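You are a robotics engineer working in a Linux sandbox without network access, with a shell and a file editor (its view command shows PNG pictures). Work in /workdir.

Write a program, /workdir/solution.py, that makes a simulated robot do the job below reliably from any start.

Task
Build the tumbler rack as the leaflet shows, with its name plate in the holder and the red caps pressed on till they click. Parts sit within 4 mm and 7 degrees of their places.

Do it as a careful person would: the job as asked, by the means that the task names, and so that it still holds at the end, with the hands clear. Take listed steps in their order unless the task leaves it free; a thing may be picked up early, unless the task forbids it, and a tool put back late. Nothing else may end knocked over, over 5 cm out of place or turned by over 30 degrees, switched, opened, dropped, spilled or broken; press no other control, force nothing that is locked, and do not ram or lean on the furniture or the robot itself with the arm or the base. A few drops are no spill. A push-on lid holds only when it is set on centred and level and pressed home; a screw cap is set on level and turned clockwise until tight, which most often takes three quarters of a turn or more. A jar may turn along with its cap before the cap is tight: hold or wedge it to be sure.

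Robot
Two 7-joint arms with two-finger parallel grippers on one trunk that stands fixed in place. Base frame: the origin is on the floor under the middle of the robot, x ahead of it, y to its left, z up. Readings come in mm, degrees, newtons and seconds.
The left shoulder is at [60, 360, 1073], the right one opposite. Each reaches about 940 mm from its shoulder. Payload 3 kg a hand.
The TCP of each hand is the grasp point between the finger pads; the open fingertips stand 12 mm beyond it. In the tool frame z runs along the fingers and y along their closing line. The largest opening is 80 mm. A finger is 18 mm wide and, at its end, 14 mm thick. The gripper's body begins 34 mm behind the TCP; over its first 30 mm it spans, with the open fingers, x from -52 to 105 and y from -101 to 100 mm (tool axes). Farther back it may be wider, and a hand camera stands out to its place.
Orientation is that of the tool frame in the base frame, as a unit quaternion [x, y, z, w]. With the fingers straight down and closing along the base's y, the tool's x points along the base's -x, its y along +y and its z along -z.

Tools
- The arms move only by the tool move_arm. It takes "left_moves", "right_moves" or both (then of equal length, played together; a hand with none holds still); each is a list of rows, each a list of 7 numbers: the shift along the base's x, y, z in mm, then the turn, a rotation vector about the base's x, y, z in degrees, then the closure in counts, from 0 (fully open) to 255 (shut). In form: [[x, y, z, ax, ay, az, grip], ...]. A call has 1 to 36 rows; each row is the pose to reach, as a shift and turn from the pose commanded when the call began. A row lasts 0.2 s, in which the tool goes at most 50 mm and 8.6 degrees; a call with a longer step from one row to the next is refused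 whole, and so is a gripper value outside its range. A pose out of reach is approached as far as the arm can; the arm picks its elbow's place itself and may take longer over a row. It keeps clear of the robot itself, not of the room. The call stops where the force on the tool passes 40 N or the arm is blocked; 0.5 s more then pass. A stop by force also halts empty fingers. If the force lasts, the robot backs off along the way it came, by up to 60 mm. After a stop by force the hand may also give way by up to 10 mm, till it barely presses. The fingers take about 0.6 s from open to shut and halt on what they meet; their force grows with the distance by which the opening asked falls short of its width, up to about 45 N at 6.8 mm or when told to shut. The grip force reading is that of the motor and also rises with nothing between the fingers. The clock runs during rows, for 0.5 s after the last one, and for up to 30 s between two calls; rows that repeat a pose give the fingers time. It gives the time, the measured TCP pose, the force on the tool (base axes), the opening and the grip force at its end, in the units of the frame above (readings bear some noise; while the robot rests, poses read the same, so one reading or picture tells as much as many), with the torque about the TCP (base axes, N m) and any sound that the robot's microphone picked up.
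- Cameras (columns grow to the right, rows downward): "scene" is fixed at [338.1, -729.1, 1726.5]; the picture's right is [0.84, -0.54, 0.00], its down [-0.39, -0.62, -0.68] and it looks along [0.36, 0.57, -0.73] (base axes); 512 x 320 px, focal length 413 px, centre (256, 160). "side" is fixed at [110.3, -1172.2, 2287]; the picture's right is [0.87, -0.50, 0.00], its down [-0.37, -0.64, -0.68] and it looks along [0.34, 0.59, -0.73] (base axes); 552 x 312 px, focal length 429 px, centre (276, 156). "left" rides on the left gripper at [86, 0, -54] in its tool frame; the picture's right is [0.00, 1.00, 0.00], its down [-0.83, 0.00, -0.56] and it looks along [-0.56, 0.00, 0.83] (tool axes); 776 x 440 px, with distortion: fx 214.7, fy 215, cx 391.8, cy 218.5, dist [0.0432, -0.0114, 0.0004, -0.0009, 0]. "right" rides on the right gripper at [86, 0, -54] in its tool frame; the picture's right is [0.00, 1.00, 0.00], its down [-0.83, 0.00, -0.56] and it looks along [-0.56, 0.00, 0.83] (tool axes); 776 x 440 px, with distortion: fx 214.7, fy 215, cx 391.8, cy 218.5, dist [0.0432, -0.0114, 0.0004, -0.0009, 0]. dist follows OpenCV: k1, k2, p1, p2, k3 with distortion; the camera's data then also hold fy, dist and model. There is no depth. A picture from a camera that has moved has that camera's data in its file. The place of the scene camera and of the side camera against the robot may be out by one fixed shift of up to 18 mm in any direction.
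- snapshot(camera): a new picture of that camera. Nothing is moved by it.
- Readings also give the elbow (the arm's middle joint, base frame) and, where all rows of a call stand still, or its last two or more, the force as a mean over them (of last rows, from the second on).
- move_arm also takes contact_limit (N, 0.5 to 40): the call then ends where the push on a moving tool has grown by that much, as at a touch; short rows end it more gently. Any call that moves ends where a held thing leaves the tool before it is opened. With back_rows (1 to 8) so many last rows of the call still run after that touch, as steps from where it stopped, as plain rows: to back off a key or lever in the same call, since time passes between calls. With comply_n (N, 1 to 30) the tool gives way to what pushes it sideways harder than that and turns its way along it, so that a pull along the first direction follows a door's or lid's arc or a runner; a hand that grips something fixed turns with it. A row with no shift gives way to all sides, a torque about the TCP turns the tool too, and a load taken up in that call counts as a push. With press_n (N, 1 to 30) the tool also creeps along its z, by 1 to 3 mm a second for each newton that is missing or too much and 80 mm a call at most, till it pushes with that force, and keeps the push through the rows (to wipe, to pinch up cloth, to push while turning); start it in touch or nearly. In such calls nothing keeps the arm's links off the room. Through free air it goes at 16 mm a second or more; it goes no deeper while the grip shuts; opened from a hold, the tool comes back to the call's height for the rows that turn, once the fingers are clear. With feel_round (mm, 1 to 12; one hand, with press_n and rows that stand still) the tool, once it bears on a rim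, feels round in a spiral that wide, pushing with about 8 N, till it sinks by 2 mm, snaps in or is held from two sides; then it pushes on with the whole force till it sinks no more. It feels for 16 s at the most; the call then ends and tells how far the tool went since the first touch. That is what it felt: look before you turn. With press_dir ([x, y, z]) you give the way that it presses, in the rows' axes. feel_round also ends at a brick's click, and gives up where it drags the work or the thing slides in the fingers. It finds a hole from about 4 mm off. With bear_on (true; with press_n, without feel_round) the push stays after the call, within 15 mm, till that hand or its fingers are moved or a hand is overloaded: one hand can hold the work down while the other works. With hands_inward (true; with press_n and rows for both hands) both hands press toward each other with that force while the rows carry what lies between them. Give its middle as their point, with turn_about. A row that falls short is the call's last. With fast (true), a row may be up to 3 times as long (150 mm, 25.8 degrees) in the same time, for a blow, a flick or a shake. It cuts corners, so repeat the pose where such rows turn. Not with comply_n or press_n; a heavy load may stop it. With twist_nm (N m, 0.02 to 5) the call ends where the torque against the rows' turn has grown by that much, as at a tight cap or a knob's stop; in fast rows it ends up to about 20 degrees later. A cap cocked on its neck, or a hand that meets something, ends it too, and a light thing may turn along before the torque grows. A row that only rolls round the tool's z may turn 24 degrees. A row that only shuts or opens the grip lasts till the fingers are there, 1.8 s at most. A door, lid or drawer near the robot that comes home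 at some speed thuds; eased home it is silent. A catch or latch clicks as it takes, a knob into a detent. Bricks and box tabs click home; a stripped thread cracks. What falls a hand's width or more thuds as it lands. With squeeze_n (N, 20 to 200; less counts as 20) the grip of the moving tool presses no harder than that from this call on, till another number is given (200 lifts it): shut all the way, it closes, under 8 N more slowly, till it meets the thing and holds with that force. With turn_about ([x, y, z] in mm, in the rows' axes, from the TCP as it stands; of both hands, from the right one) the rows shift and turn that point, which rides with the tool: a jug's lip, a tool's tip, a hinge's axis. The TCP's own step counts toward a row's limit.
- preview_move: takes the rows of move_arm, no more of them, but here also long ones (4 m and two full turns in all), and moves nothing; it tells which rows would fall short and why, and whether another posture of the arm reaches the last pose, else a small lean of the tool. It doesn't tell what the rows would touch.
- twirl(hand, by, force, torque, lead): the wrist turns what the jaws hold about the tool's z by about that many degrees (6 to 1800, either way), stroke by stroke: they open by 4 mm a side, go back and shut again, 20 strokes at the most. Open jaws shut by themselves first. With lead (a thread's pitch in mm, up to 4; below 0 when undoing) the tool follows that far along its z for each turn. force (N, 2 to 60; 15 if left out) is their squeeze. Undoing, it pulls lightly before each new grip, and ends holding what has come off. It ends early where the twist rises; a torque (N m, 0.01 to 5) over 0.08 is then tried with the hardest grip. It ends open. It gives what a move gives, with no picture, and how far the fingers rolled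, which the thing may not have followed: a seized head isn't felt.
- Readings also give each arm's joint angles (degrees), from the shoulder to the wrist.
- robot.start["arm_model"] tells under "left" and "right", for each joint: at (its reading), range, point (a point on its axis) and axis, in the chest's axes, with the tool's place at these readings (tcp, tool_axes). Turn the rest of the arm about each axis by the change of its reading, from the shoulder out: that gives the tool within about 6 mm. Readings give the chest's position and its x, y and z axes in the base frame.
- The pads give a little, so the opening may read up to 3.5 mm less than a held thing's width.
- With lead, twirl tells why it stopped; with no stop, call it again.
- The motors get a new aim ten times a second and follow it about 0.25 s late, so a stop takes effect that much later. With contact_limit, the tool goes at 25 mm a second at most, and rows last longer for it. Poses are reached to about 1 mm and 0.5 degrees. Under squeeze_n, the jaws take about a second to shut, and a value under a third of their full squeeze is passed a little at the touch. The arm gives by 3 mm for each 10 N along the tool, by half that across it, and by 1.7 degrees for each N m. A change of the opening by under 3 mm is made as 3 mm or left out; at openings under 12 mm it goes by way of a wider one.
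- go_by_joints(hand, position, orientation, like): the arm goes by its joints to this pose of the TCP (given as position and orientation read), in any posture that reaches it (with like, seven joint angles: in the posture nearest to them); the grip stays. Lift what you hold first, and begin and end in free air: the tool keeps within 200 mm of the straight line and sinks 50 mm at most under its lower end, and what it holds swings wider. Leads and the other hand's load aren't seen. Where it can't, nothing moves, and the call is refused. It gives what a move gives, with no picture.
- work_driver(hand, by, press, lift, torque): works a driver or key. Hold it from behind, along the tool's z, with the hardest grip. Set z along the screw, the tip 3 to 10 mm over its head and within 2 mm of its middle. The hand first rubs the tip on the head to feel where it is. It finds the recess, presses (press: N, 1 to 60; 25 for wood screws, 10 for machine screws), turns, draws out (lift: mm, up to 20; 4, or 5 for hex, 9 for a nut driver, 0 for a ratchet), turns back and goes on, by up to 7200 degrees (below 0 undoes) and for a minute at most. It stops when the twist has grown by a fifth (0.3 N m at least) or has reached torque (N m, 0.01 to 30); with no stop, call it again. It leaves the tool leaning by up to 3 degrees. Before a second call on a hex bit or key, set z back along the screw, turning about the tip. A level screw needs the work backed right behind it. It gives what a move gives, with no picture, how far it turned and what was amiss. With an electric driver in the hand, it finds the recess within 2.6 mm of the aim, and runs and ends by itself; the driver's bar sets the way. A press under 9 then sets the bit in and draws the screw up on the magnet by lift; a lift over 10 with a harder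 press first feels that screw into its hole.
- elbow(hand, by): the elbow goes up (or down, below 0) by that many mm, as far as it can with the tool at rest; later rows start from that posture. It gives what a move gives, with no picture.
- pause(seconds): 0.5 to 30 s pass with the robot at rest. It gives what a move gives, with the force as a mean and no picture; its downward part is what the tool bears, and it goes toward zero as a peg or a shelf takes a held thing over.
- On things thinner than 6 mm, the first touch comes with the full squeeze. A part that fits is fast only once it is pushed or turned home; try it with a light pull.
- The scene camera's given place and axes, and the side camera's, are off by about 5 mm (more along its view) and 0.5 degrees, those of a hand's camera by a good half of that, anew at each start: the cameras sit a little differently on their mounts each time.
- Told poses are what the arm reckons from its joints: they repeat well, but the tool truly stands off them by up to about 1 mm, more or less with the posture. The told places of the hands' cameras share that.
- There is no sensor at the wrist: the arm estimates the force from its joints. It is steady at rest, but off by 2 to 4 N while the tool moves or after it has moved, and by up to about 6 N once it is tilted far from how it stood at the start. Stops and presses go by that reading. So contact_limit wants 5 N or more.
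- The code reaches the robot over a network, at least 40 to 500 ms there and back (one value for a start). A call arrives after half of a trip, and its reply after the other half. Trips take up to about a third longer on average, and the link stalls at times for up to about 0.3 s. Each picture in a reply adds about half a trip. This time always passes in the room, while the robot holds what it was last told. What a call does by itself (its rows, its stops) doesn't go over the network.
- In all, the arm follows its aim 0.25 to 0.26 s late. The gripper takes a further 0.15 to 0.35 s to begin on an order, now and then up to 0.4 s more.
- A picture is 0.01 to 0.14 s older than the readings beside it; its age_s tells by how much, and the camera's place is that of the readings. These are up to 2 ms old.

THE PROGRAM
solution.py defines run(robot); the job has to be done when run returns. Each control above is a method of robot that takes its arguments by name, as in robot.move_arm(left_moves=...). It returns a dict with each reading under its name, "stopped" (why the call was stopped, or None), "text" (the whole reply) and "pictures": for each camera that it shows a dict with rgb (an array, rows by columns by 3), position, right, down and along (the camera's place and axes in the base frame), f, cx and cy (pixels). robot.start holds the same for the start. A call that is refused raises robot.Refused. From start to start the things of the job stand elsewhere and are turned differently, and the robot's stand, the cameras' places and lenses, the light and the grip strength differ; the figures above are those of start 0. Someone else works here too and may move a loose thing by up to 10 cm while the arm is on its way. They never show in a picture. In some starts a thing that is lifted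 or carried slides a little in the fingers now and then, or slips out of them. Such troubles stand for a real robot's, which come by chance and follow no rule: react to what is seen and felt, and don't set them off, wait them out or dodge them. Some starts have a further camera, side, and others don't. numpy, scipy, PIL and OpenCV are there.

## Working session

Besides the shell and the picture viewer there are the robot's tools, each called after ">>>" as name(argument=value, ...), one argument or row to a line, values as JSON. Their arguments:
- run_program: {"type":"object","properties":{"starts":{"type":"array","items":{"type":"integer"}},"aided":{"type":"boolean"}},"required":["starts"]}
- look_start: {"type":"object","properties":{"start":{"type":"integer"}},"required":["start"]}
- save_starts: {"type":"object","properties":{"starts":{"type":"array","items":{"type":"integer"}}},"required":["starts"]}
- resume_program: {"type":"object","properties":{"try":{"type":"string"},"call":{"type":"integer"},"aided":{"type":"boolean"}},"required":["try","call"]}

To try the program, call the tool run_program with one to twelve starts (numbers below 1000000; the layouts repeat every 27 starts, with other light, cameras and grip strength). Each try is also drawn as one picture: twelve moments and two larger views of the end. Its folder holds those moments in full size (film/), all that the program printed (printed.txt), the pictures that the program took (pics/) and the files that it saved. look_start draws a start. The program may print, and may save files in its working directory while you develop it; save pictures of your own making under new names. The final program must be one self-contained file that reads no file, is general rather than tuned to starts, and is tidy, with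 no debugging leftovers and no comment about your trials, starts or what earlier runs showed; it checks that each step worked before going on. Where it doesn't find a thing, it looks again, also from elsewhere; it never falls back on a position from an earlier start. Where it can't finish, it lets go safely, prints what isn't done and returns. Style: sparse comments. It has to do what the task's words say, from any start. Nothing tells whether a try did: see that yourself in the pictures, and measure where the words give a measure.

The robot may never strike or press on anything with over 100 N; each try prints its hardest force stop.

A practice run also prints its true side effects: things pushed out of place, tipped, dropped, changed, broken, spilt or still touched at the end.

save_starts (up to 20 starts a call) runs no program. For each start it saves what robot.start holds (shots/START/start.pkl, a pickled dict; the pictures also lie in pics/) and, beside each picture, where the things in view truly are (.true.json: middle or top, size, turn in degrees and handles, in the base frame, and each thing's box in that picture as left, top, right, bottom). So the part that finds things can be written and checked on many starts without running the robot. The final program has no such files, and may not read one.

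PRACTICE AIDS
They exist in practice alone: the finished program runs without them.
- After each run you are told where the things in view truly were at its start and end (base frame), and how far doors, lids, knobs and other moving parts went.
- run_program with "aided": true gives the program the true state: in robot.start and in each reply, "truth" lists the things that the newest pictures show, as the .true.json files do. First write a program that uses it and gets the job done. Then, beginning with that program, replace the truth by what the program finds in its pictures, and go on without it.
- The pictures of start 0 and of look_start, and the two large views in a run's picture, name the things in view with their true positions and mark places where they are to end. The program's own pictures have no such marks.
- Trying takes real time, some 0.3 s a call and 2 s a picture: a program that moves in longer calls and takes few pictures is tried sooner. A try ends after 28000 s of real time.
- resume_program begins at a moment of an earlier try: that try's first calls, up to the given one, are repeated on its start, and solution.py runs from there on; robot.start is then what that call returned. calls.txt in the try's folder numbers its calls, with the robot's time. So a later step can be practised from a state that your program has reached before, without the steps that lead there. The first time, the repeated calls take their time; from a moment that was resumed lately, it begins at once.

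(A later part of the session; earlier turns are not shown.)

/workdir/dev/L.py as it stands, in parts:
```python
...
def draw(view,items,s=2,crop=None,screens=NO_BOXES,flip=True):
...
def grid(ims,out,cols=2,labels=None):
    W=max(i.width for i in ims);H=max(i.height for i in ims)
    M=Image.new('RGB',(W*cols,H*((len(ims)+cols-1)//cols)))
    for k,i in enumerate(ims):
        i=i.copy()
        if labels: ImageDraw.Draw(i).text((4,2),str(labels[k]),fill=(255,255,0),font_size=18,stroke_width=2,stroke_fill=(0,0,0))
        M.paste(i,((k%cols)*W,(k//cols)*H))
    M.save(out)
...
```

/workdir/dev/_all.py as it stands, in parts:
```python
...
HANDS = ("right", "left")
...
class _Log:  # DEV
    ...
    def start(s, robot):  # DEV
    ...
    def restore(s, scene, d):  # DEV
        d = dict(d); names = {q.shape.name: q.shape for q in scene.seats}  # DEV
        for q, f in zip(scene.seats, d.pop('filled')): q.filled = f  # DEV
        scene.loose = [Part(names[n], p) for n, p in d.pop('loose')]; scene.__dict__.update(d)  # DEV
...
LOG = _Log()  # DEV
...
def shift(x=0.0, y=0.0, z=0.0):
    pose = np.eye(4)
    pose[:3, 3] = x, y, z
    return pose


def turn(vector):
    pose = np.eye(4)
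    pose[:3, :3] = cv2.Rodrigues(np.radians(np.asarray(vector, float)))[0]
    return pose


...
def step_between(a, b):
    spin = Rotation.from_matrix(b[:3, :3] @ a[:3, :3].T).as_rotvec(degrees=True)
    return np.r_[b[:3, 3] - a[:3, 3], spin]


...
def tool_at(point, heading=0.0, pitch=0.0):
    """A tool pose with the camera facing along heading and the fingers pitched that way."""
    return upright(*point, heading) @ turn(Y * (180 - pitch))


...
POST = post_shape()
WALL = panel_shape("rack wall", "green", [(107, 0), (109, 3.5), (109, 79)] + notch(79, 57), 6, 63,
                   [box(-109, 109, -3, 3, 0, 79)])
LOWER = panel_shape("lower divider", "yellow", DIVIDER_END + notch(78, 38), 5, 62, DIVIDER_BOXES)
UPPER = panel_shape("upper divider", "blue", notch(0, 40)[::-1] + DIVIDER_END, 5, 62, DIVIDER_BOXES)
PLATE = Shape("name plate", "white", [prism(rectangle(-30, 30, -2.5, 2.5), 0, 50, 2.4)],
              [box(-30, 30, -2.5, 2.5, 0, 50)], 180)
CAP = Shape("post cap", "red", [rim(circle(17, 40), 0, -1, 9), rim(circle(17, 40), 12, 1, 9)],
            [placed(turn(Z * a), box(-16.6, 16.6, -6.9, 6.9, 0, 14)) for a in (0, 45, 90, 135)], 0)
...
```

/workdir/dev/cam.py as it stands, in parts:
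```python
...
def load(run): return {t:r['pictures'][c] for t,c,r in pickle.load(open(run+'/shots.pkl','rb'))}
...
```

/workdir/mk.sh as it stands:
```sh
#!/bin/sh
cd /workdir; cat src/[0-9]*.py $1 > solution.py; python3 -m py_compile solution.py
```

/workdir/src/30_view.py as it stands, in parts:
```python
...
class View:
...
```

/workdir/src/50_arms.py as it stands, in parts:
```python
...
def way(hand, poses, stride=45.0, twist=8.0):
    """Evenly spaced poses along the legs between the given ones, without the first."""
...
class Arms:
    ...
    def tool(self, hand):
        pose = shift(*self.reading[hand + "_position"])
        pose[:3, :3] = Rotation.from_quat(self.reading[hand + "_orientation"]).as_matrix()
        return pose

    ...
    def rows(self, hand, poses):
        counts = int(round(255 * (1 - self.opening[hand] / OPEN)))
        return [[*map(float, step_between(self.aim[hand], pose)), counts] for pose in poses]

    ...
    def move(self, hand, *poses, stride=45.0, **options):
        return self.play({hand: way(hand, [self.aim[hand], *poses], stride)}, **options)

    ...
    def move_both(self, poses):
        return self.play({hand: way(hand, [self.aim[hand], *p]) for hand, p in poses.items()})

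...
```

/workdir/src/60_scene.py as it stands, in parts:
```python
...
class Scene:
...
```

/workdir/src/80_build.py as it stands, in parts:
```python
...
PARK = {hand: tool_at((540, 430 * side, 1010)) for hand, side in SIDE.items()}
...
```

```bash
cd /workdir; for s in 15 17; do grep -v -e "^      " runs/011_start$s/log.txt | sed -n '/MARK 11/,$p' | grep -v "register" | cut -c1-170 | sed 's/ tilt 0\.[0-9]//g'; done | head -150
```

```text
MARK 11 53 s real
floor off [-86.5 -31.6   0.    0.    0.   -3.3]
floor off [-26.  -11.    0.    0.    0.   -3.4]
floor off [-15.8  -6.8   0.    0.    0.   -2.9]
floor off [-4.1 -2.8  0.   0.   0.  -2.1]
MARK 32 105 s real
PLAN name plate right 0.81 from [ 685.  -285.2  748. ] yaw 90.2 to [558.2  -2.4 746. ] yaw 92.1  grasp [ 0.  0. 42.] (5, 21, 0.16666666666666666) [ 0.  
  confirm True name plate 0.94 96 1.00 [-0.5  1.3 -0.4  0.2  0.1 -0.5]
  confirm False corner post 0.00 0 0.00 [0. 0. 0. 0. 0. 0.]
  held 0.78 [73.2 86.4] 160 [ 1.1  0.4 -0.1  0.1  0.3  0.1] [0.4 0.3 0.3 0.3 0.4 0.4]
  lowered [ 0.1  0.1 -0.3 -0.1 -0.1  0.1]
  inspect name plate 0.98 80 1.00 [-0.2  0.4  0.1 -0.5 -0.2  0.3]
MARK 50 148 s real
PLAN corner post right 5.21 from [ 865.  -191.9  749.5] yaw 90.0 to [813.9 125.  746. ] yaw 92.2  grasp [ 0.  0. 82.] (28, 50, 1.6666666666666667) [ -0.
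  confirm True corner post 0.77 94 1.00 [-0.2 -0.4  1.   0.   0.1  1. ]
  confirm False corner post 0.00 0 0.00 [0. 0. 0. 0. 0. 0.]
  confirm False post cap 0.00 0 0.00 [0. 0. 0. 0. 0. 0.]
  confirm False post cap 0.00 0 0.00 [0. 0. 0. 0. 0. 0.]
  confirm False post cap 0.00 0 0.00 [0. 0. 0. 0. 0. 0.]
  held 0.81 [81.4] 72 [-1.   0.6  1.3 -0.1 -1.7  0.2] [0.6 0.3 0.5 0.5 1.4 0.5]
  lowered [ 0.6  1.2  0.4  0.  -0.   0.1]
  inspect corner post 0.80 120 0.98 [-0.9  0.3 -0.  -0.2 -0.4 -0. ]
MARK 65 185 s real
PLAN corner post right 2.01 from [ 780.1 -369.9  748. ] yaw -43.2 to [ 823.3 -111.1  746. ] yaw 1.8  grasp [ 0.  0. 82.] (28, 50, 0.3333333333333333) [ 
  confirm True corner post 0.85 130 1.00 [-0.6 -0.8  0.1 -0.2  0.1 -0.7]
  held 0.84 [83.8] 105 [-0.7  0.2  0.2 -0.  -0.1 -0.1] [0.5 0.3 0.4 0.2 0.3 0.5]
  lowered [ 0.4 -0.1  0.6 -0.2 -0.1  0.5]
  inspect corner post 0.86 120 1.00 [ 0.3  0.3 -0.1 -0.2  0.2  0.7]
MARK 79 217 s real
PLAN corner post right 1.26 from [ 804.2 -431.   740. ] yaw -116.9 to [578.4 115.4 746. ] yaw -87.6  grasp [ 0.  0. 82.] (28, 50, 0.0) [ 0.1 -0.1  0.  6
  confirm False corner post 0.00 0 0.00 [0. 0. 0. 0. 0. 0.]
  confirm True corner post 0.90 128 1.00 [-0.6 -0.   0.2  0.  -0.   0.3]
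  confirm False post cap 0.00 0 0.00 [0. 0. 0. 0. 0. 0.]
  held 0.87 [87.] 104 [ 0.2 -0.2 -0.1  0.3  0.   0.1] [0.5 0.3 0.4 0.2 0.3 0.6]
  lowered [ 0.4  0.2  0.2  0.1  0.3 -0.2]
  inspect corner post 0.84 122 1.00 [ 0.2  0.2 -0.4 -0.1  0.  -0.1]
MARK 93 252 s real
PLAN corner post right 3.33 from [ 939.9 -362.   739.9] yaw -22.1 to [ 587.3 -119.9  746. ] yaw 2.4  grasp [ 0.  0. 82.] (28, 50, 1.3333333333333333) [-
  confirm True corner post 0.86 130 1.00 [-0.3 -0.9  0.1 -0.1 -0.1 -0.3]
  confirm False post cap 0.00 0 0.00 [0. 0. 0. 0. 0. 0.]
  held 0.74 [74.1] 74 [-1.1  1.1  0.5 -0.4 -1.3  0.5] [0.9 0.3 0.7 0.4 1.6 0.6]
  lowered [-0.1  0.3  0.3  0.1  0.   0.2]
  inspect corner post 0.78 121 1.00 [ 0.  -0.4  0.3  0.1 -0.1  0.3]
MARK 107 286 s real
PLAN rack wall left 8.83 from [769.9 359.8 748.3] yaw -4.3 to [817.3   6.9 764. ] yaw -87.9  grasp [-60.   0.  72.] (np.float64(6.0), 16, 3.233333333333
  confirm True rack wall 0.84 173 1.00 [-0.2 -0.3  0.2 -0.2  0.   0.1]
  held 0.83 [81.2 87.6] 283 [-0.1  0.3  0.4 -0.   0.  -0.2] [0.3 0.3 0.3 0.2 0.1 0.2]
  lowered [ 0.7  0.4 -0.1  0.2 -0.   0.1]
  inspect rack wall 0.98 125 0.94 [ 0.2 -0.   0.1  0.1  0.2  0. ]
MARK 125 330 s real
PLAN rack wall left 4.99 from [772.3 392.4 748.3] yaw -4.2 tilt 1.1 to [ 703.5 -115.   764. ] yaw 2.1  grasp [ 0.  0. 72.] (np.float64(6.0), 16, 0.83333333333333
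  confirm True rack wall 0.86 124 0.97 [ 0.2 -1.8  0.2 -1.1  0.2 -0. ]
  held 0.78 [78.6 74.9] 247 [ 0.5 -0.4  0.1  0.1 -0.  -0.1] [0.3 0.3 0.3 0.5 0.1 0.2]
  lowered [ 0.3  0.4 -0.6  0.   0.  -0.1]
  inspect rack wall 0.85 121 1.00 [ 0.5  0.   0.5 -0.4  0.3  0. ]
MARK 143 374 s real
PLAN rack wall left 3.65 from [774.3 422.  748.4] yaw -4.2 to [694.8 119.8 764. ] yaw 2.0  grasp [ 0.  0. 72.] (np.float64(6.0), 16, 0.0) [ 0.1  0.1 -0.
  confirm True rack wall 0.89 127 1.00 [ 0.1 -1.3  0.1 -0.7  0.2 -0. ]
  held 0.80 [79.8 81. ] 222 [-0.1  0.2 -0.4  0.1 -0.2 -0. ] [0.3 0.3 0.3 0.5 0.1 0.1]
  lowered [ 1.   0.4  0.5  0.3 -0.1  0.1]
  inspect rack wall 0.96 124 0.98 [ 0.4  0.   0.8  0.1  0.3 -0.1]
MARK 161 420 s real
PLAN rack wall left 1.20 from [776.5 452.9 748.2] yaw -4.2 to [581.2  -2.3 764. ] yaw -87.8  grasp [ 0.  0. 72.] (np.float64(6.0), 16, 0.0) [ 0.2  0.1 -
  confirm True rack wall 0.93 129 0.99 [ 0.9 -1.4  0.1 -0.9  0.1 -0.1]
  held 0.75 [72.7 83. ] 256 [ 1.3  0.1 -0.1 -0.2 -0.1 -0.1] [0.3 0.3 0.3 0.5 0.1 0.1]
  lowered [ 1.3  0.3  0.   0.1 -0.3  0.1]
  inspect rack wall 0.86 124 1.00 [ 0.6 -0.1  0.5  0.1  0.1  0. ]
MARK 179 464 s real
PLAN lower divider left 4.05 from [767.6 328.9 748. ] yaw -4.3 to [738.2   3.6 764. ] yaw -87.8  grasp [ 0.  0. 71.] (np.float64(5.0), 16, 0.0) [-0.1  0
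  confirm False upper divider 0.76 177 0.44 [-0.8  0.2  0.4 -0.1  0.2 -0.1]
  confirm True lower divider 0.90 145 0.96 [-0.3 -1.1  0.  -0.7  0.2 -0. ]
SETBACK a upper divider is no longer where it was
MARK 185 474 s real
PLAN lower divider left 4.17 from [767.2 327.7 748. ] yaw -4.3 to [738.2   3.6 764. ] yaw -87.8  grasp [ 0.  0. 71.] (np.float64(5.0), 16, 0.0) [-0.8  0
  confirm True lower divider 0.92 145 0.97 [-0.6 -0.1  0.2 -0.2 -0.   0.1]
  held 0.83 [81.1 90. ] 266 [-1.4 -0.9 -1.1  0.5 -0.3 -0.3] [0.3 0.3 0.3 0.1 0.1 0.1]
  lowered [ 1.3  0.3  0.9 -0.1 -0.6 -0.3]
  inspect lower divider 0.86 141 0.94 [ 0.6  1.6  0.7  0.5 -0.2 -0.3]
MARK 202 513 s real
PLAN lower divider left 1.27 from [765.3 297.9 748.1] yaw -4.3 to [659.9   1.1 764. ] yaw -87.9  grasp [ 0.  0. 71.] (np.float64(5.0), 16, 0.0) [-0.1  0
  confirm True lower divider 0.89 145 0.98 [-0.4 -0.9  0.2 -0.4  0.2 -0. ]
  held 0.82 [79.2 90.7] 281 [ 0.3 -0.9  0.2  0.7  0.   0.1] [0.3 0.3 0.3 0.2 0.1 0.1]
  lowered [ 0.2 -0.1 -0.3 -0.   0.2 -0.1]
  inspect lower divider 0.83 143 0.97 [ 0.5 -0.2  0.3  0.2 -0.2 -0. ]
MARK 220 555 s real
PLAN upper divider left 1.25 from [760.8 235.9 747.8] yaw -4.3 to [700.9 -36.  764. ] yaw 2.1  grasp [ 0.  0. 71.] (np.float64(5.0), 16, 0.0) [-0.2  0.1
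  confirm True upper divider 0.90 135 1.00 [-0.2 -0.   0.3  0.2  0.2  0.1]
  held 0.84 [82.3 90.5] 252 [-1.  -0.7 -0.3  0.5  0.  -0.1] [0.4 0.3 0.3 0.1 0.1 0.1]
  lowered [ 1.  -0.4  0.2  0.2  0.1  0.2]
  inspect upper divider 0.79 108 1.00 [ 0.4  0.1  1.1 -0.5  0.7  0.2]
MARK 250 620 s real
SETBACK no upper divider can be taken
MARK 262 641 s real
SETBACK no upper divider can be taken
MARK 274 660 s real
SETBACK no upper divider can be taken
MARK 11 55 s real
floor off [-53.9 -33.4   0.    0.    0.    4.1]
floor off [-4.9 -4.   0.   0.   0.  -0. ]
MARK 18 84 s real
PLAN name plate right 1.38 from [ 685.6 -284.7  748.6] yaw 90.3 to [ 677.  -129.9  746. ] yaw 0.0  grasp [ 0.  0. 42.] (5, 21, 0.16666666666666666) [-0.
  confirm True name plate 0.94 96 1.00 [-0.9  0.7  0.3 -0.1  0.1 -0.2]
  confirm False post cap 0.38 9 1.00 [-0.2  0.2 -0.1 -0.1 -0.  -0. ]
  held 0.73 [66.8 81.8] 158 [-0.5  0.2  0.2 -0.1 -0.4  0.4] [0.4 0.3 0.4 0.3 0.5 0.4]
  lowered [ 0.8  0.7  0.4  0.3 -0.3 -0.1]
  inspect name plate 0.95 78 1.00 [ 1.2  0.8 -4.1  0.1  2.   0.4]
SETBACK a name plate is not in its place
MARK 40 143 s real
PLAN name plate right 1.03 from [ 677.6 -129.3  741.9] yaw -179.6 tilt 2.0 to [ 677.3 -130.2  746. ] yaw -180.0  grasp [ 0.  0. 42.] (5, 21, 0.16666666666666666)
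  confirm True name plate 0.88 78 1.00 [ 0.6  0.3  0.2 -0.   0.1 -0. ]
  held 0.74 [70.1 79.4] 157 [ 0.1  0.2 -4.4 -0.  -2.1  0.2] [0.3 0.3 0.3 0.3 0.3 0.5]
  lowered [ 0.4  0.6  0.4  0.2 -0.1  0. ]
  inspect name plate 0.92 80 1.00 [ 0.1  0.2  0.3 -0.1  0.2 -0.1]
MARK 58 186 s real
PLAN corner post right 4.03 from [ 865.6 -190.7  749.5] yaw -0.2 to [795.3 130.3 746. ] yaw 0.0  grasp [ 0.  0. 82.] (28, 50, 1.6666666666666667) [ -0.2
  confirm True corner post 0.70 94 1.00 [-0.4 -0.2  1.2  0.1 -0.   0.1]
  confirm False post cap 0.00 0 0.00 [0. 0. 0. 0. 0. 0.]
  confirm False post cap 0.00 0 0.00 [0. 0. 0. 0. 0. 0.]
  confirm False post cap 0.00 0 0.00 [0. 0. 0. 0. 0. 0.]
  held 0.76 [75.6] 74 [ 0.6 -0.6 -1.2  0.5  0.6 -0.3] [0.4 0.3 0.3 0.5 0.8 0.4]
  lowered [-0.3 -0.1  0.8  0.   0.3  0. ]
  inspect corner post 0.73 96 1.00 [ 0.2 -0.1  0.5 -0.   0.1  0.1]
MARK 73 229 s real
PLAN corner post right 3.09 from [ 866.  -424.   740.1] yaw 6.9 to [ 794.2 -104.7  746. ] yaw 0.0  grasp [ 0.  0. 82.] (28, 50, 0.3333333333333333) [ 1.
  confirm True corner post 0.80 128 1.00 [-0.5  0.1  0.7  0.1  0.  -0.1]
  held 0.81 [81.5] 98 [-0.1  0.1  0.1  0.1  0.1  0. ] [0.5 0.3 0.4 0.2 0.3 0.7]
  lowered [ 0.2 -0.   0.8 -0.1 -0.   0.2]
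  inspect corner post 0.84 120 1.00 [ 0.2  0.4  0.4 -0.1  0.1  0.2]
MARK 87 268 s real
PLAN corner post right 5.03 from [ 953.3 -321.7  739.9] yaw -93.5 to [559.5 130.6 746. ] yaw -89.9  grasp [ 0.  0. 82.] (28, 40, 2.666666666666667) [ -3
  confirm True corner post 0.75 98 1.00 [-1.7 -0.2  0.8  0.   0.3  0.2]
  confirm False post cap 0.00 0 0.00 [0. 0. 0. 0. 0. 0.]
  confirm False post cap 0.00 0 0.00 [0. 0. 0. 0. 0. 0.]
  confirm False post cap 0.00 0 0.00 [0. 0. 0. 0. 0. 0.]
  held 0.79 [78.5] 74 [-1.  -0.6  0.9  0.5 -0.8 -0.4] [0.5 0.3 0.4 0.5 1.2 0.5]
  lowered [ 0.2 -0.5  0.5 -0.   0.   0.1]
  inspect corner post 0.79 106 1.00 [-0.  -0.   0.5  0.  -0.1 -0.3]
MARK 101 308 s real
PLAN corner post right 3.57 from [ 948.4 -394.   739.8] yaw 171.0 to [ 558.9 -105.8  746. ] yaw -179.8  grasp [ 0.  0. 82.] (28, 50, 1.3333333333333333)
  confirm True corner post 0.87 130 1.00 [-1.2 -0.5  0.8  0.   0.   0.4]
  confirm False post cap 0.00 0 0.00 [0. 0. 0. 0. 0. 0.]
  held 0.74 [74.2] 72 [-0.3  0.6 -0.5 -0.1  0.5  0.2] [1.  0.3 0.5 0.4 1.8 0.6]
  lowered [ 0.4  0.7  0.8  0.2 -0.  -0.1]
  inspect corner post 0.83 120 1.00 [ 0.   0.2  0.5 -0.1 -0.1 -0.5]
MARK 115 351 s real
PLAN rack wall left 6.64 from [775.1 356.5 748.5] yaw 0.9 to [794.3  13.3 764. ] yaw -89.8  grasp [-20.   0.  72.] (np.float64(6.0), 16, 1.6333333333333
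  confirm True rack wall 0.91 106 0.96 [-1.1 -0.2  0.4 -0.2  0.2  0.1]
  held 0.82 [80.2 90.7] 238 [ 0.   0.8 -0.2 -0.2 -0.2 -0.2] [0.2 0.3 0.2 0.5 0.1 0.1]
  lowered [-0.4 -0.   0.8 -0.1 -0.  -0.1]
  inspect rack wall 0.94 139 1.00 [-0.7  0.2  0.6  0.1  0.8 -0.1]
```

View /workdir/runs/011_start17/film.png

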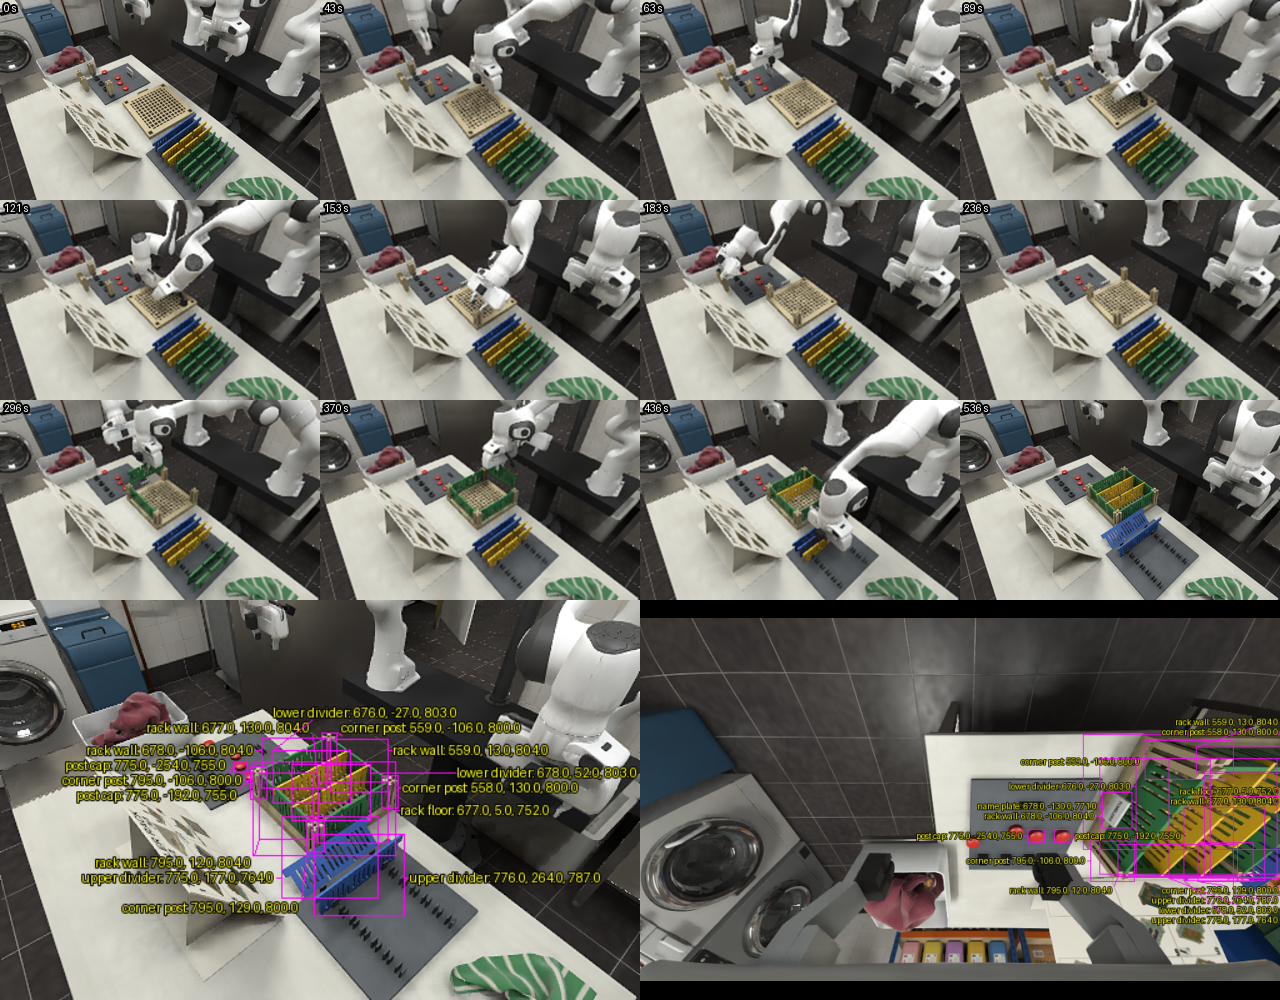

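```bash
cd /workdir; grep -n "SETBACK" runs/011_start17/log.txt; grep -B14 -A3 "slipped out" runs/011_start17/log.txt | cut -c1-420; ls runs/011_start17/pics | tail -30 | tr '\n' ' '; cat runs/011_start17/printed.txt | tail -5
```

```text
74:SETBACK a name plate is not in its place
328:SETBACK a upper divider is no longer where it was
378:SETBACK a upper divider slipped out
392:SETBACK no upper divider can be taken
406:SETBACK no upper divider can be taken
      #237 t475 r 8 [ 785.  -153.9  990. ] [ -0.  -0. -25.] err [-0.2 -0.3 -0.6 -0.1 -0.3  0.2] F [-2.1 -1.  -0.6] gap 79.70 q [ 49  58 -59  64  47  80  22]  
      view #238 right
      #239 t478 r 6 [ 624.9 -283.9  990. ] [-0. -0. -0.] err [ 0.2  0.4 -0.6  0.2  0.   0.1] F [-2.1 -1.7 -1.4] gap 79.70 q [ 78  33 -78 118  38  61 -18]  
      view #240 right
PLAN upper divider left 2.22 from [777.2 232.5 747.9] yaw 0.9 tilt 0.2 to [716.   12.7 764. ] yaw -90.0 tilt 0.0  grasp [ 0.  0. 71.] (np.float64(5.0), 16, 0.8333333333333334) [ 0.4 -9.9  0.   0.9] [-10.   0.   0. -90.] 108.76 79.60
      #241 t480 r 5 [ 540. -430. 1010.] [ 0. -0.  0.] err [-0.3 -0.5  0.8  0.2  0.   0.1] F [-2.1  1.5  0.3] gap 79.70 q [  92   28 -104  134   33   58  -33]  
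      #243 t483 l 6 [777.3 232.2 873.9] [  0. -10.   1.] err [ 0.8 -0.2  0.2 -0.1  0.2  0.1] F [ 0.2 -2.  -1.6] gap 15.70 q [ 8 40  2 92 -6 38 15]  
      view #244 left
  confirm True upper divider 0.93 132 1.00 [-3.1 -0.1  0.5 -0.3 -0.2  0.1]
      #245 t486 l 2 [773.9 232.5 846.8] [  0. -10.   1.] err [ 0.1 -0.   0.3 -0.1 -0.1 -0. ] F [ 0.1 -1.6 -0.3] gap 15.70 q [ 8 42  2 93 -6 35 16]  
      #246 t488 l 2 [773.9 232.5 819.5] [  0. -10.   1.] err [ 0.5  0.1 -0.5 -0.1 -0.1 -0. ] F [ 1.2 -0.7  0.6] gap 15.70 q [ 8 46  2 92 -6 32 16] {'contact_limit': 8} 
      #247 t489 l 1 [774.1 232.5 819.3] [  0. -10.   1.] err [ 0.3  0.1 -0.2 -0.1 -0.  -0. ] F [ 1.5 -0.8  0.7] gap 4.80 q [ 8 46  2 92 -6 32 16]  
      #248 t491 l 3 [774.2 232.6 847.3] [  0. -10.   1.] err [-0.7  0.4 -0.8  0.1 -0.   0. ] F [ 0.7  0.2 -0.8] gap 4.80 q [ 8 42  2 93 -6 35 15]  
      #249 t493 l 21 [716.   12.3 925.6] [-10.   0. -90.] err [ 39.9 152.   26.5   2.7   0.4  62.6] F [ 0.2  0.7 -1.2] gap 0.00 q [ 7 34 10 90 -7 49 -8]  heard: thud | stopped in row 9 (left hand): the held thing left the tool; the commanded pose is now the measured one
SETBACK a upper divider slipped out
MARK 249 728 s real
      #250 t496 l 9 [787.3 211.3 990. ] [ 0. -0. 25.] err [-0.1 -0.1 -0.  -0.2 -0.  -0. ] F [ 0.8 -0.7 -1.4] gap 79.90 q [11 40  0 72  0 68 36]  
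      view #251 left
276_right.json 276_right.png 278_right.json 278_right.png 282_left.json 282_left.png 290_left.json 290_left.png 292_left.json 292_left.png 294_left.json 294_left.png 296_right.json 296_right.png 298_right.json 298_right.png 301_right.json 301_right.png 303_left.json 303_left.png 305_left.json 305_left.png 307_left.json 307_left.png 309_right.json 309_right.png 311_right.json 311_right.png 313_right.json 313_right.png Setback: a upper divider is no longer where it was.
Setback: a upper divider slipped out.
Setback: no upper divider can be taken.
Setback: no upper divider can be taken.
Not done: upper divider, upper divider, post cap, post cap, post cap, post cap
```

```bash
cd /workdir; grep -n -e "SETBACK" -e "left the tool" -e "  pressed" -e "confirm True" -e "heard" runs/009_start17/log.txt | cut -c1-250 | sed 's/q \[.*\] //' ; grep -n -e "heard" runs/011*/log.txt runs/009_start15/log.txt | cut -c1-100
```

```text
81:  confirm True name plate 0.92 96 1.00 [-0.3  1.2 -0.1  0.2  0.2 -0.2]
148:SETBACK a name plate is not in its place
157:  confirm True name plate 0.92 80 1.00 [ 1.   0.3  0.2  0.3 -0.7 -0.1]
222:SETBACK a name plate is not in its place
231:  confirm True name plate 0.87 80 1.00 [ 0.9  0.4  0.4  0.3 -0.4  0.2]
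296:SETBACK a name plate is not in its place
314:SETBACK no corner post can be taken
328:SETBACK no corner post can be taken
342:SETBACK no corner post can be taken
347:  confirm True rack wall 0.88 97 1.00 [ 0.1  0.1  0.5 -0.1 -0.1  0.1]
381:SETBACK no rack wall can be taken
395:SETBACK no rack wall can be taken
409:SETBACK no rack wall can be taken
423:  confirm True lower divider 0.91 147 0.98 [-0.5 -1.4  0.3 -0.9  0.1  0.2]
424:SETBACK a upper divider is no longer where it was
439:  confirm True lower divider 0.92 148 0.98 [-0.3  1.1  0.3  0.5  0.1 -0.1]
464:  confirm True lower divider 0.90 147 0.99 [-0.5 -1.7  0.3 -1.   0.1  0.1]
466:SETBACK a rack wall is no longer where it was
473:  confirm True lower divider 0.93 148 0.99 [-0.7  0.9  0.1  0.3  0.1  0.1]
510:  confirm True upper divider 0.93 141 1.00 [ 2.4 -1.1 -0.1 -0.4  0.6  0.1]
530:SETBACK a upper divider is not in its place
547:  confirm True upper divider 0.94 112 1.00 [-0.4 -0.2  0.1 -0.1  0.2 -0.1]
580:SETBACK no upper divider can be taken
594:SETBACK no upper divider can be taken
611:  confirm True post cap 0.87 34 1.00 [ 0.7  0.4  0.   0.1 -0.   0. ]
624:  pressed [ -0.5  -0.1 -27.4   0.3   0.2  -0.1] False
629:SETBACK the rack is not seen
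659:  confirm True post cap 0.82 34 1.00 [ 0.7  0.1  0.1  0.1 -0.   0. ]
668:SETBACK the rack is not seen
703:  confirm True post cap 0.90 32 0.96 [ 1.4 -1.7 -0.3 -0.1 -0.   0.3]
711:SETBACK the rack is not seen
runs/011_start17/log.txt:377:      #249 t493 l 21 [716.   12.3 925.6] [-10.   0. -90.] err [ 39.9 15
```

```bash
cd /workdir; cat dev/L.py; python3 - <<'E'
import cv2,numpy as np
ims=[cv2.imread('/workdir/runs/011_start17/pics/%s.png'%n) for n in ('251_left','253_left','255_left','244_left')]
print([None if i is None else i.shape for i in ims])
E
ls runs/011_start17/pics | grep png | tr '\n' ' '; tail -3 runs/011_start17/calls.txt
```

```text
import glob,pickle,os,time,sys,json
from PIL import Image, ImageDraw
_src=''.join(open(f).read() for f in sorted(glob.glob('/workdir/src/[0-9]*.py')))
open('/workdir/dev/_all.py','w').write(_src)
from _all import *
np.set_printoptions(suppress=True,precision=2,linewidth=200)
from cam import load,stack
def told(p):
    T=np.eye(4); T[:3,:3]=Rotation.from_matrix(np.c_[p['right'],p['down'],p['along']]).as_matrix(); T[:3,3]=p['position']; return T
def toolp(p):
    T=np.eye(4); T[:3,:3]=Rotation.from_quat(p['quat']).as_matrix(); T[:3,3]=p['tcp']; return T
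def draw(view,items,s=2,crop=None,screens=NO_BOXES,flip=True):
    im=Image.fromarray(view.picture['rgb']); im=im.resize((int(im.width*s),int(im.height*s)),Image.BICUBIC); d=ImageDraw.Draw(im)
    for sh,pose in items:
        i=visible_edges(view,sh,pose,screens)
        if not len(i): continue
        t=Trace(view,sh,pose,i,2); m,st=t.misses(pose)
        for (u,v),mm in zip((t.pixels+.5)*s,m): d.rectangle([u-1,v-1,u,v],fill=(0,255,255) if abs(mm)<.8 else (255,0,255))
    if crop is not None: im=im.crop([int(c*s) for c in crop])
    return im.rotate(180) if flip and view.rgb.shape[1]==776 else im
def pic(view):
    p=dict(view.picture); p['position']=view.eye; p['right'],p['down'],p['along']=view.camera[:3,:3].T; return p
def rel(a,b): return step_between(np.eye(4),inv(a)@b)

def dl(run,pat='*'):
    return [dict(pickle.load(open(f,'rb')),file=os.path.basename(f)) for f in sorted(glob.glob('/workdir/runs/%s/d*_%s.pkl'%(run,pat)))]
def truth(s):
    out={}
    for f in glob.glob('/workdir/shots/%d/pics/*.true.json'%s):
        for t in json.load(open(f))['things']: out[(t['name'],tuple(t['centre']) if 'centre' in t else tuple(t.get('top',())))]=t
    return list(out.values())
def grid(ims,out,cols=2,labels=None):
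    W=max(i.width for i in ims);H=max(i.height for i in ims)
    M=Image.new('RGB',(W*cols,H*((len(ims)+cols-1)//cols)))
    for k,i in enumerate(ims):
        i=i.copy()
        if labels: ImageDraw.Draw(i).text((4,2),str(labels[k]),fill=(255,255,0),font_size=18,stroke_width=2,stroke_fill=(0,0,0))
        M.paste(i,((k%cols)*W,(k//cols)*H))
    M.save(out)
def img(d,s=1):
    im=Image.fromarray(d['picture']['rgb']).rotate(180); return im.resize((int(im.width*s),int(im.height*s)),Image.LANCZOS) if s!=1 else im
SURV=[0,4,9,11,13,16,17,18,19,21,23,24]
def mkview(d,mount=None):
    return View(d['picture'],d['tool']@mount if mount is not None else told(d['picture']),join([placed(d['tool'],grown(hand_boxes(d['gap'])[:8],3)),d['other']]))
[None, None, None, None]
000_left.png 000_right.png 000_scene.png 000_side.png 002_left.png 003_right.png 006_left.png 007_right.png 010_right.png 011_left.png 014_right.png 017_left.png 023_left.png 028_right.png 039_left.png 040_right.png 046_right.png 056_right.png 066_left.png 067_right.png 073_right.png 078_right.png 086_right.png 092_right.png 095_right.png 102_right.png 108_right.png 112_right.png 119_right.png 124_right.png 128_right.png 135_right.png 140_right.png 145_left.png 154_right.png 155_left.png 161_left.png 165_left.png 174_right.png 175_left.png 181_left.png 186_left.png 194_right.png 196_left.png 201_left.png 206_left.png 214_right.png 215_left.png 221_left.png 225_left.png 234_right.png 235_left.png 241_left.png 245_left.png 250_left.png 259_right.png 260_left.png 265_left.png 268_left.png 270_left.png 272_left.png 274_right.png 276_right.png 278_right.png 282_left.png 290_left.png 292_left.png 294_left.png 296_right.png 298_right.png 301_right.png 303_left.png 305_left.png 307_left.png 309_right.png 311_right.png 313_right.png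 273 531.5 s snapshot
274 533.8 s move_arm
275 535.5 s move_arm[ WARN:0@0.007] global loadsave.cpp:275 findDecoder imread_('/workdir/runs/011_start17/pics/251_left.png'): can't open/read file: check file path/integrity
[ WARN:0@0.007] global loadsave.cpp:275 findDecoder imread_('/workdir/runs/011_start17/pics/253_left.png'): can't open/read file: check file path/integrity
[ WARN:0@0.007] global loadsave.cpp:275 findDecoder imread_('/workdir/runs/011_start17/pics/255_left.png'): can't open/read file: check file path/integrity
[ WARN:0@0.007] global loadsave.cpp:275 findDecoder imread_('/workdir/runs/011_start17/pics/244_left.png'): can't open/read file: check file path/integrity
```

```bash
cd /workdir; cat >> dev/L.py <<'E'
SHAPES={s.name:s for s in (POST,WALL,LOWER,UPPER,PLATE,CAP)}
def rundir(run): return glob.glob('/workdir/runs/%s*'%run)[0]
def vlist(run): return sorted(int(os.path.basename(f)[1:-4]) for f in glob.glob(rundir(run)+'/v*.pkl'))
def vw(run,n):
    d=pickle.load(open(rundir(run)+'/v%03d.pkl'%n,'rb'))
    pics=sorted((f for f in glob.glob(rundir(run)+'/pics/*.png')),key=lambda f:int(os.path.basename(f).split('_')[0]))
    vs=vlist(run); f=pics[len(pics)-len(vs)+vs.index(n)]; assert d['hand'] in f
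    v=View(dict(d['picture'],rgb=np.array(Image.open(f).convert('RGB'))),d['camera'],d['screens']); v.hand,v.tool,v.gap,v.state,v.n=d['hand'],d['tool'],d['gap'],d['state'],n
    return v
def mkscene(state,arms=None):
    sc=Scene(arms); LOG.restore(sc,state); return sc
def mark(run,n): return mkscene(pickle.load(open(rundir(run)+'/m%03d.pkl'%n,'rb')))
E
cd dev; cat > t20.py <<'E'
from L import *
r='011_start17'; print(vlist(r)[-16:])
vs=[vw(r,n) for n in vlist(r) if n>250][:3]
grid([draw(v,[],1) for v in vs]+[draw(vw('011_start15',185),[],1)],'/workdir/v/a.png')
E
python3 t20.py
```

```text
[236, 238, 240, 244, 251, 253, 255, 257, 259, 261, 263, 265, 267, 269, 271, 273]Traceback (most recent call last):
  File "/workdir/dev/t20.py", line 4, in <module>
    grid([draw(v,[],1) for v in vs]+[draw(vw('011_start15',185),[],1)],'/workdir/v/a.png')
                                          ~~^^^^^^^^^^^^^^^^^^^
  File "/workdir/dev/L.py", line 49, in vw
    d=pickle.load(open(rundir(run)+'/v%03d.pkl'%n,'rb'))
                  ~~~~^^^^^^^^^^^^^^^^^^^^^^^^^^^^^^^^^
FileNotFoundError: [Errno 2] No such file or directory: '/workdir/runs/011_start15/v185.pkl'
```

View /workdir/v/a.png

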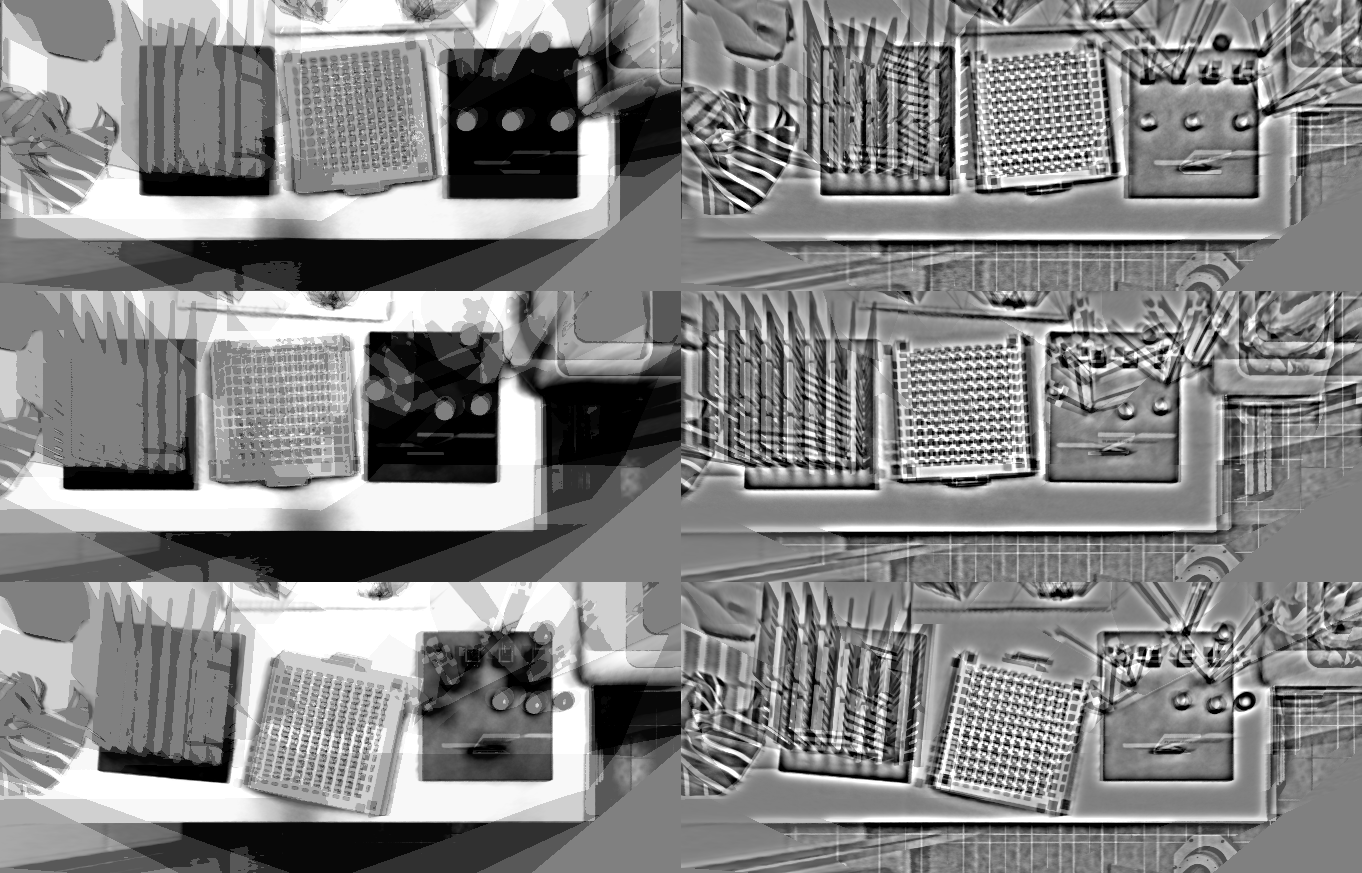

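```bash
cd /workdir/dev; cat > t20.py <<'E'
from L import *
r='011_start17'
vs=[vw(r,n) for n in vlist(r) if n>250][:3]
n=[n for n in vlist('011_start15') if n>179][0]
grid([draw(v,[],1) for v in vs]+[draw(vw('011_start15',n),[],1)],'/workdir/v/a.png')
E
python3 t20.py
```

```text
(no output)
```

View /workdir/v/a.png

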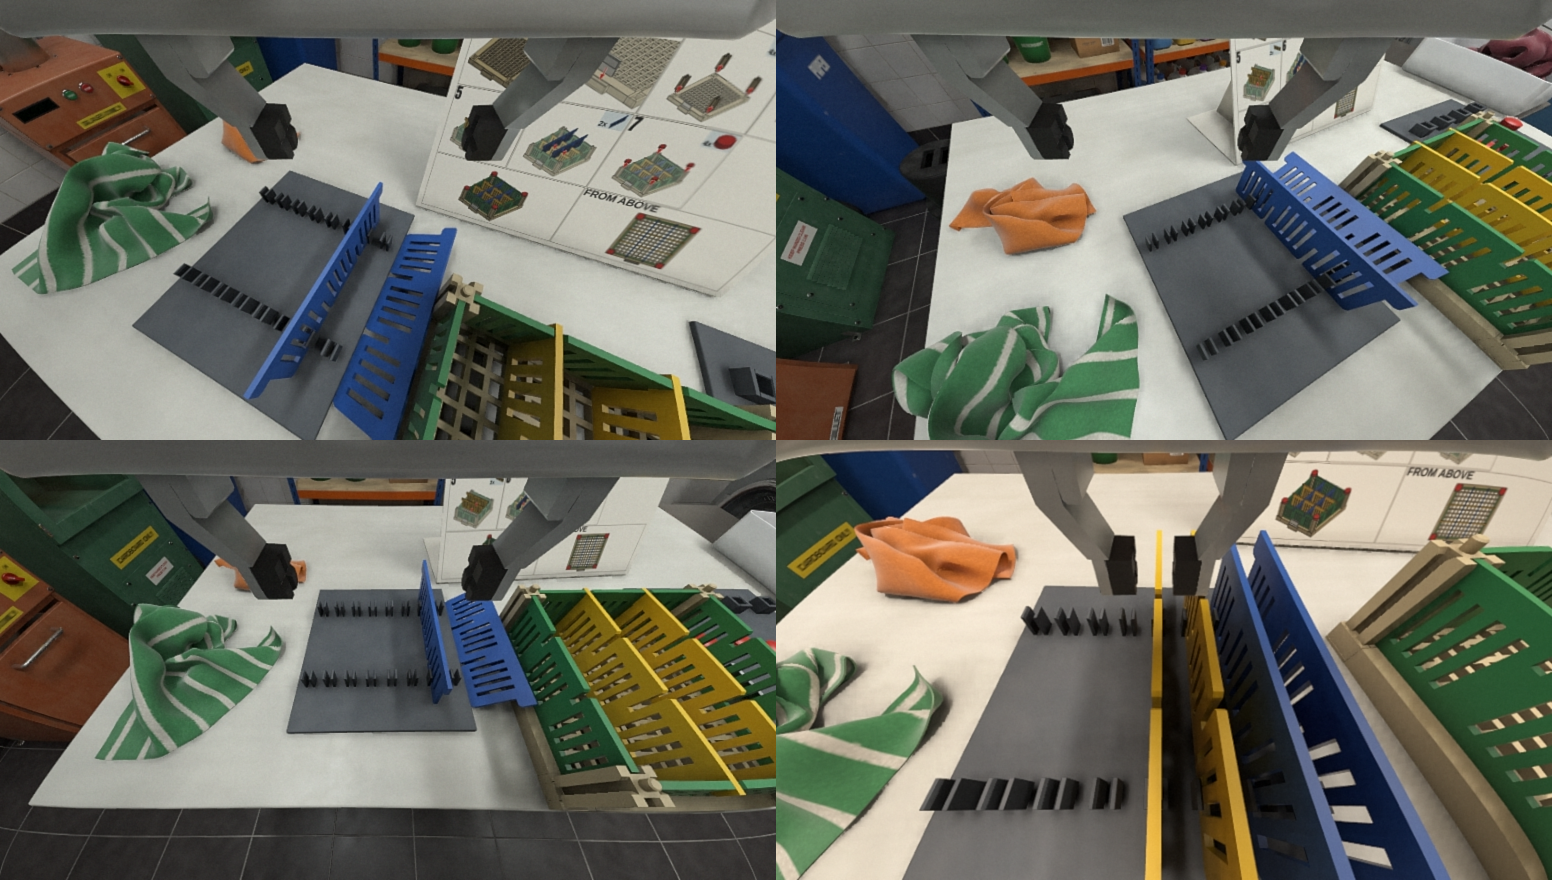

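```bash
cd /workdir; grep "  held" runs/011_start17/log.txt | cut -c1-90 | tail -7; cat > /tmp/x.py <<'E'

def run(robot):
    robot = LOG.start(robot)
    a = Arms(robot)
    a.move_both({h: [PARK[h]] for h in HANDS})
    def pv(name, hand, poses):
        steps = way(hand, [a.aim[hand], *poses], 100, 30)
        try: t = robot.preview_move(**{hand + "_moves": a.rows(hand, steps)})["text"]
        except robot.Refused as e: t = 'REFUSED ' + str(e)
        print(name, len(steps), t[:150])
    # left holds still, fingers level and pointing to the right
    L = tool_at((620, 0, 1050), -90, 90)
    a.opening['left'] = 34
    a.move('left', shift(y=100) @ L, L); print(step_between(L, a.tool('left')), a.reading['left_joint angles'])
    a.opening['right'] = 44
    for d in (0, 20, 40, 60):
        for roll in (90, -90):
            R = L @ shift(z=d) @ turn(X * 180) @ turn(Z * roll)
            pv('facing %d %d' % (d, roll), 'right', [R @ shift(z=-150), R @ shift(z=-80), R @ shift(z=-40), R])
    R = L @ turn(X * 180) @ turn(Z * 90)
    a.move('right', R @ shift(z=-150)); a.move('right', R @ shift(z=-60)); print(step_between(R @ shift(z=-60), a.tool('right')), a.reading['right_joint angles'])
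    a.move('right', R, stride=5, contact_limit=8); print(step_between(R, a.tool('right')), a.reading['stopped'], a.reading['text'][-300:])
    robot.snapshot(camera='scene'); robot.snapshot(camera='right')
    a.move('right', R @ shift(z=-150), PARK['right'])
    # a panel along x, its top leaning 45 degrees to the right
    P = shift(620, 0, 980) @ turn(X * 45)
    A = lambda x: P @ shift(x, 10, 39) @ turn(X * -90) @ tool_at((0, 0, 0), 0)
    B = lambda x, h: P @ tool_at((x, 0, 71), h)
    a.opening['left'] = 78; a.opening['right'] = 20
    a.move('left', A(-40)); print(step_between(A(-40), a.tool('left')), a.reading['left_joint angles'])
    for x in (30, 60, 90, 120):
        for h in (0, 180):
            pv('panel %d %d' % (x, h), 'right', [B(x, h) @ shift(z=-120), B(x, h) @ shift(z=-40), B(x, h)])
    a.move('left', PARK['left'])
    for h in HANDS:
        print(a.reading[h + '_joint angles'])
        r = robot.go_by_joints(hand=h, position=list(PARK[h][:3, 3]), orientation=[0, 1, 0, 0], like=[0, -5, 0, 135, 0, 50, 0])
        print(r[h + '_joint angles'], r['time_s'], r['stopped'])
E
./mk.sh /tmp/x.py
```

```text
  held 0.74 [74.2] 72 [-0.3  0.6 -0.5 -0.1  0.5  0.2] [1.  0.3 0.5 0.4 1.8 0.6]
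  held 0.82 [80.2 90.7] 238 [ 0.   0.8 -0.2 -0.2 -0.2 -0.2] [0.2 0.3 0.2 0.5 0.1 0.1]
  held 0.77 [72.9 90.1] 232 [-0.7  0.1  0.3  0.4 -0.  -0.2] [0.3 0.3 0.3 0.5 0.1 0.1]
  held 0.79 [78.7 79.1] 232 [ 0.3  0.4 -0.4  0.2 -0.3 -0.1] [0.3 0.3 0.3 0.5 0.1 0.1]
  held 0.79 [78.2 81.1] 231 [-0.   0.9 -0.9 -0.3 -0.1 -0.3] [0.3 0.3 0.3 0.5 0.1 0.1]
  held 0.84 [81.  90.6] 284 [-0.6  0.1  0.   0.6  0.  -0.2] [0.3 0.3 0.3 0.1 0.1 0.1]
  held 0.85 [82.6 88.9] 288 [-1.2 -0.1  0.4  0.6 -0.2 -0.3] [0.3 0.3 0.3 0.1 0.1 0.1]
```

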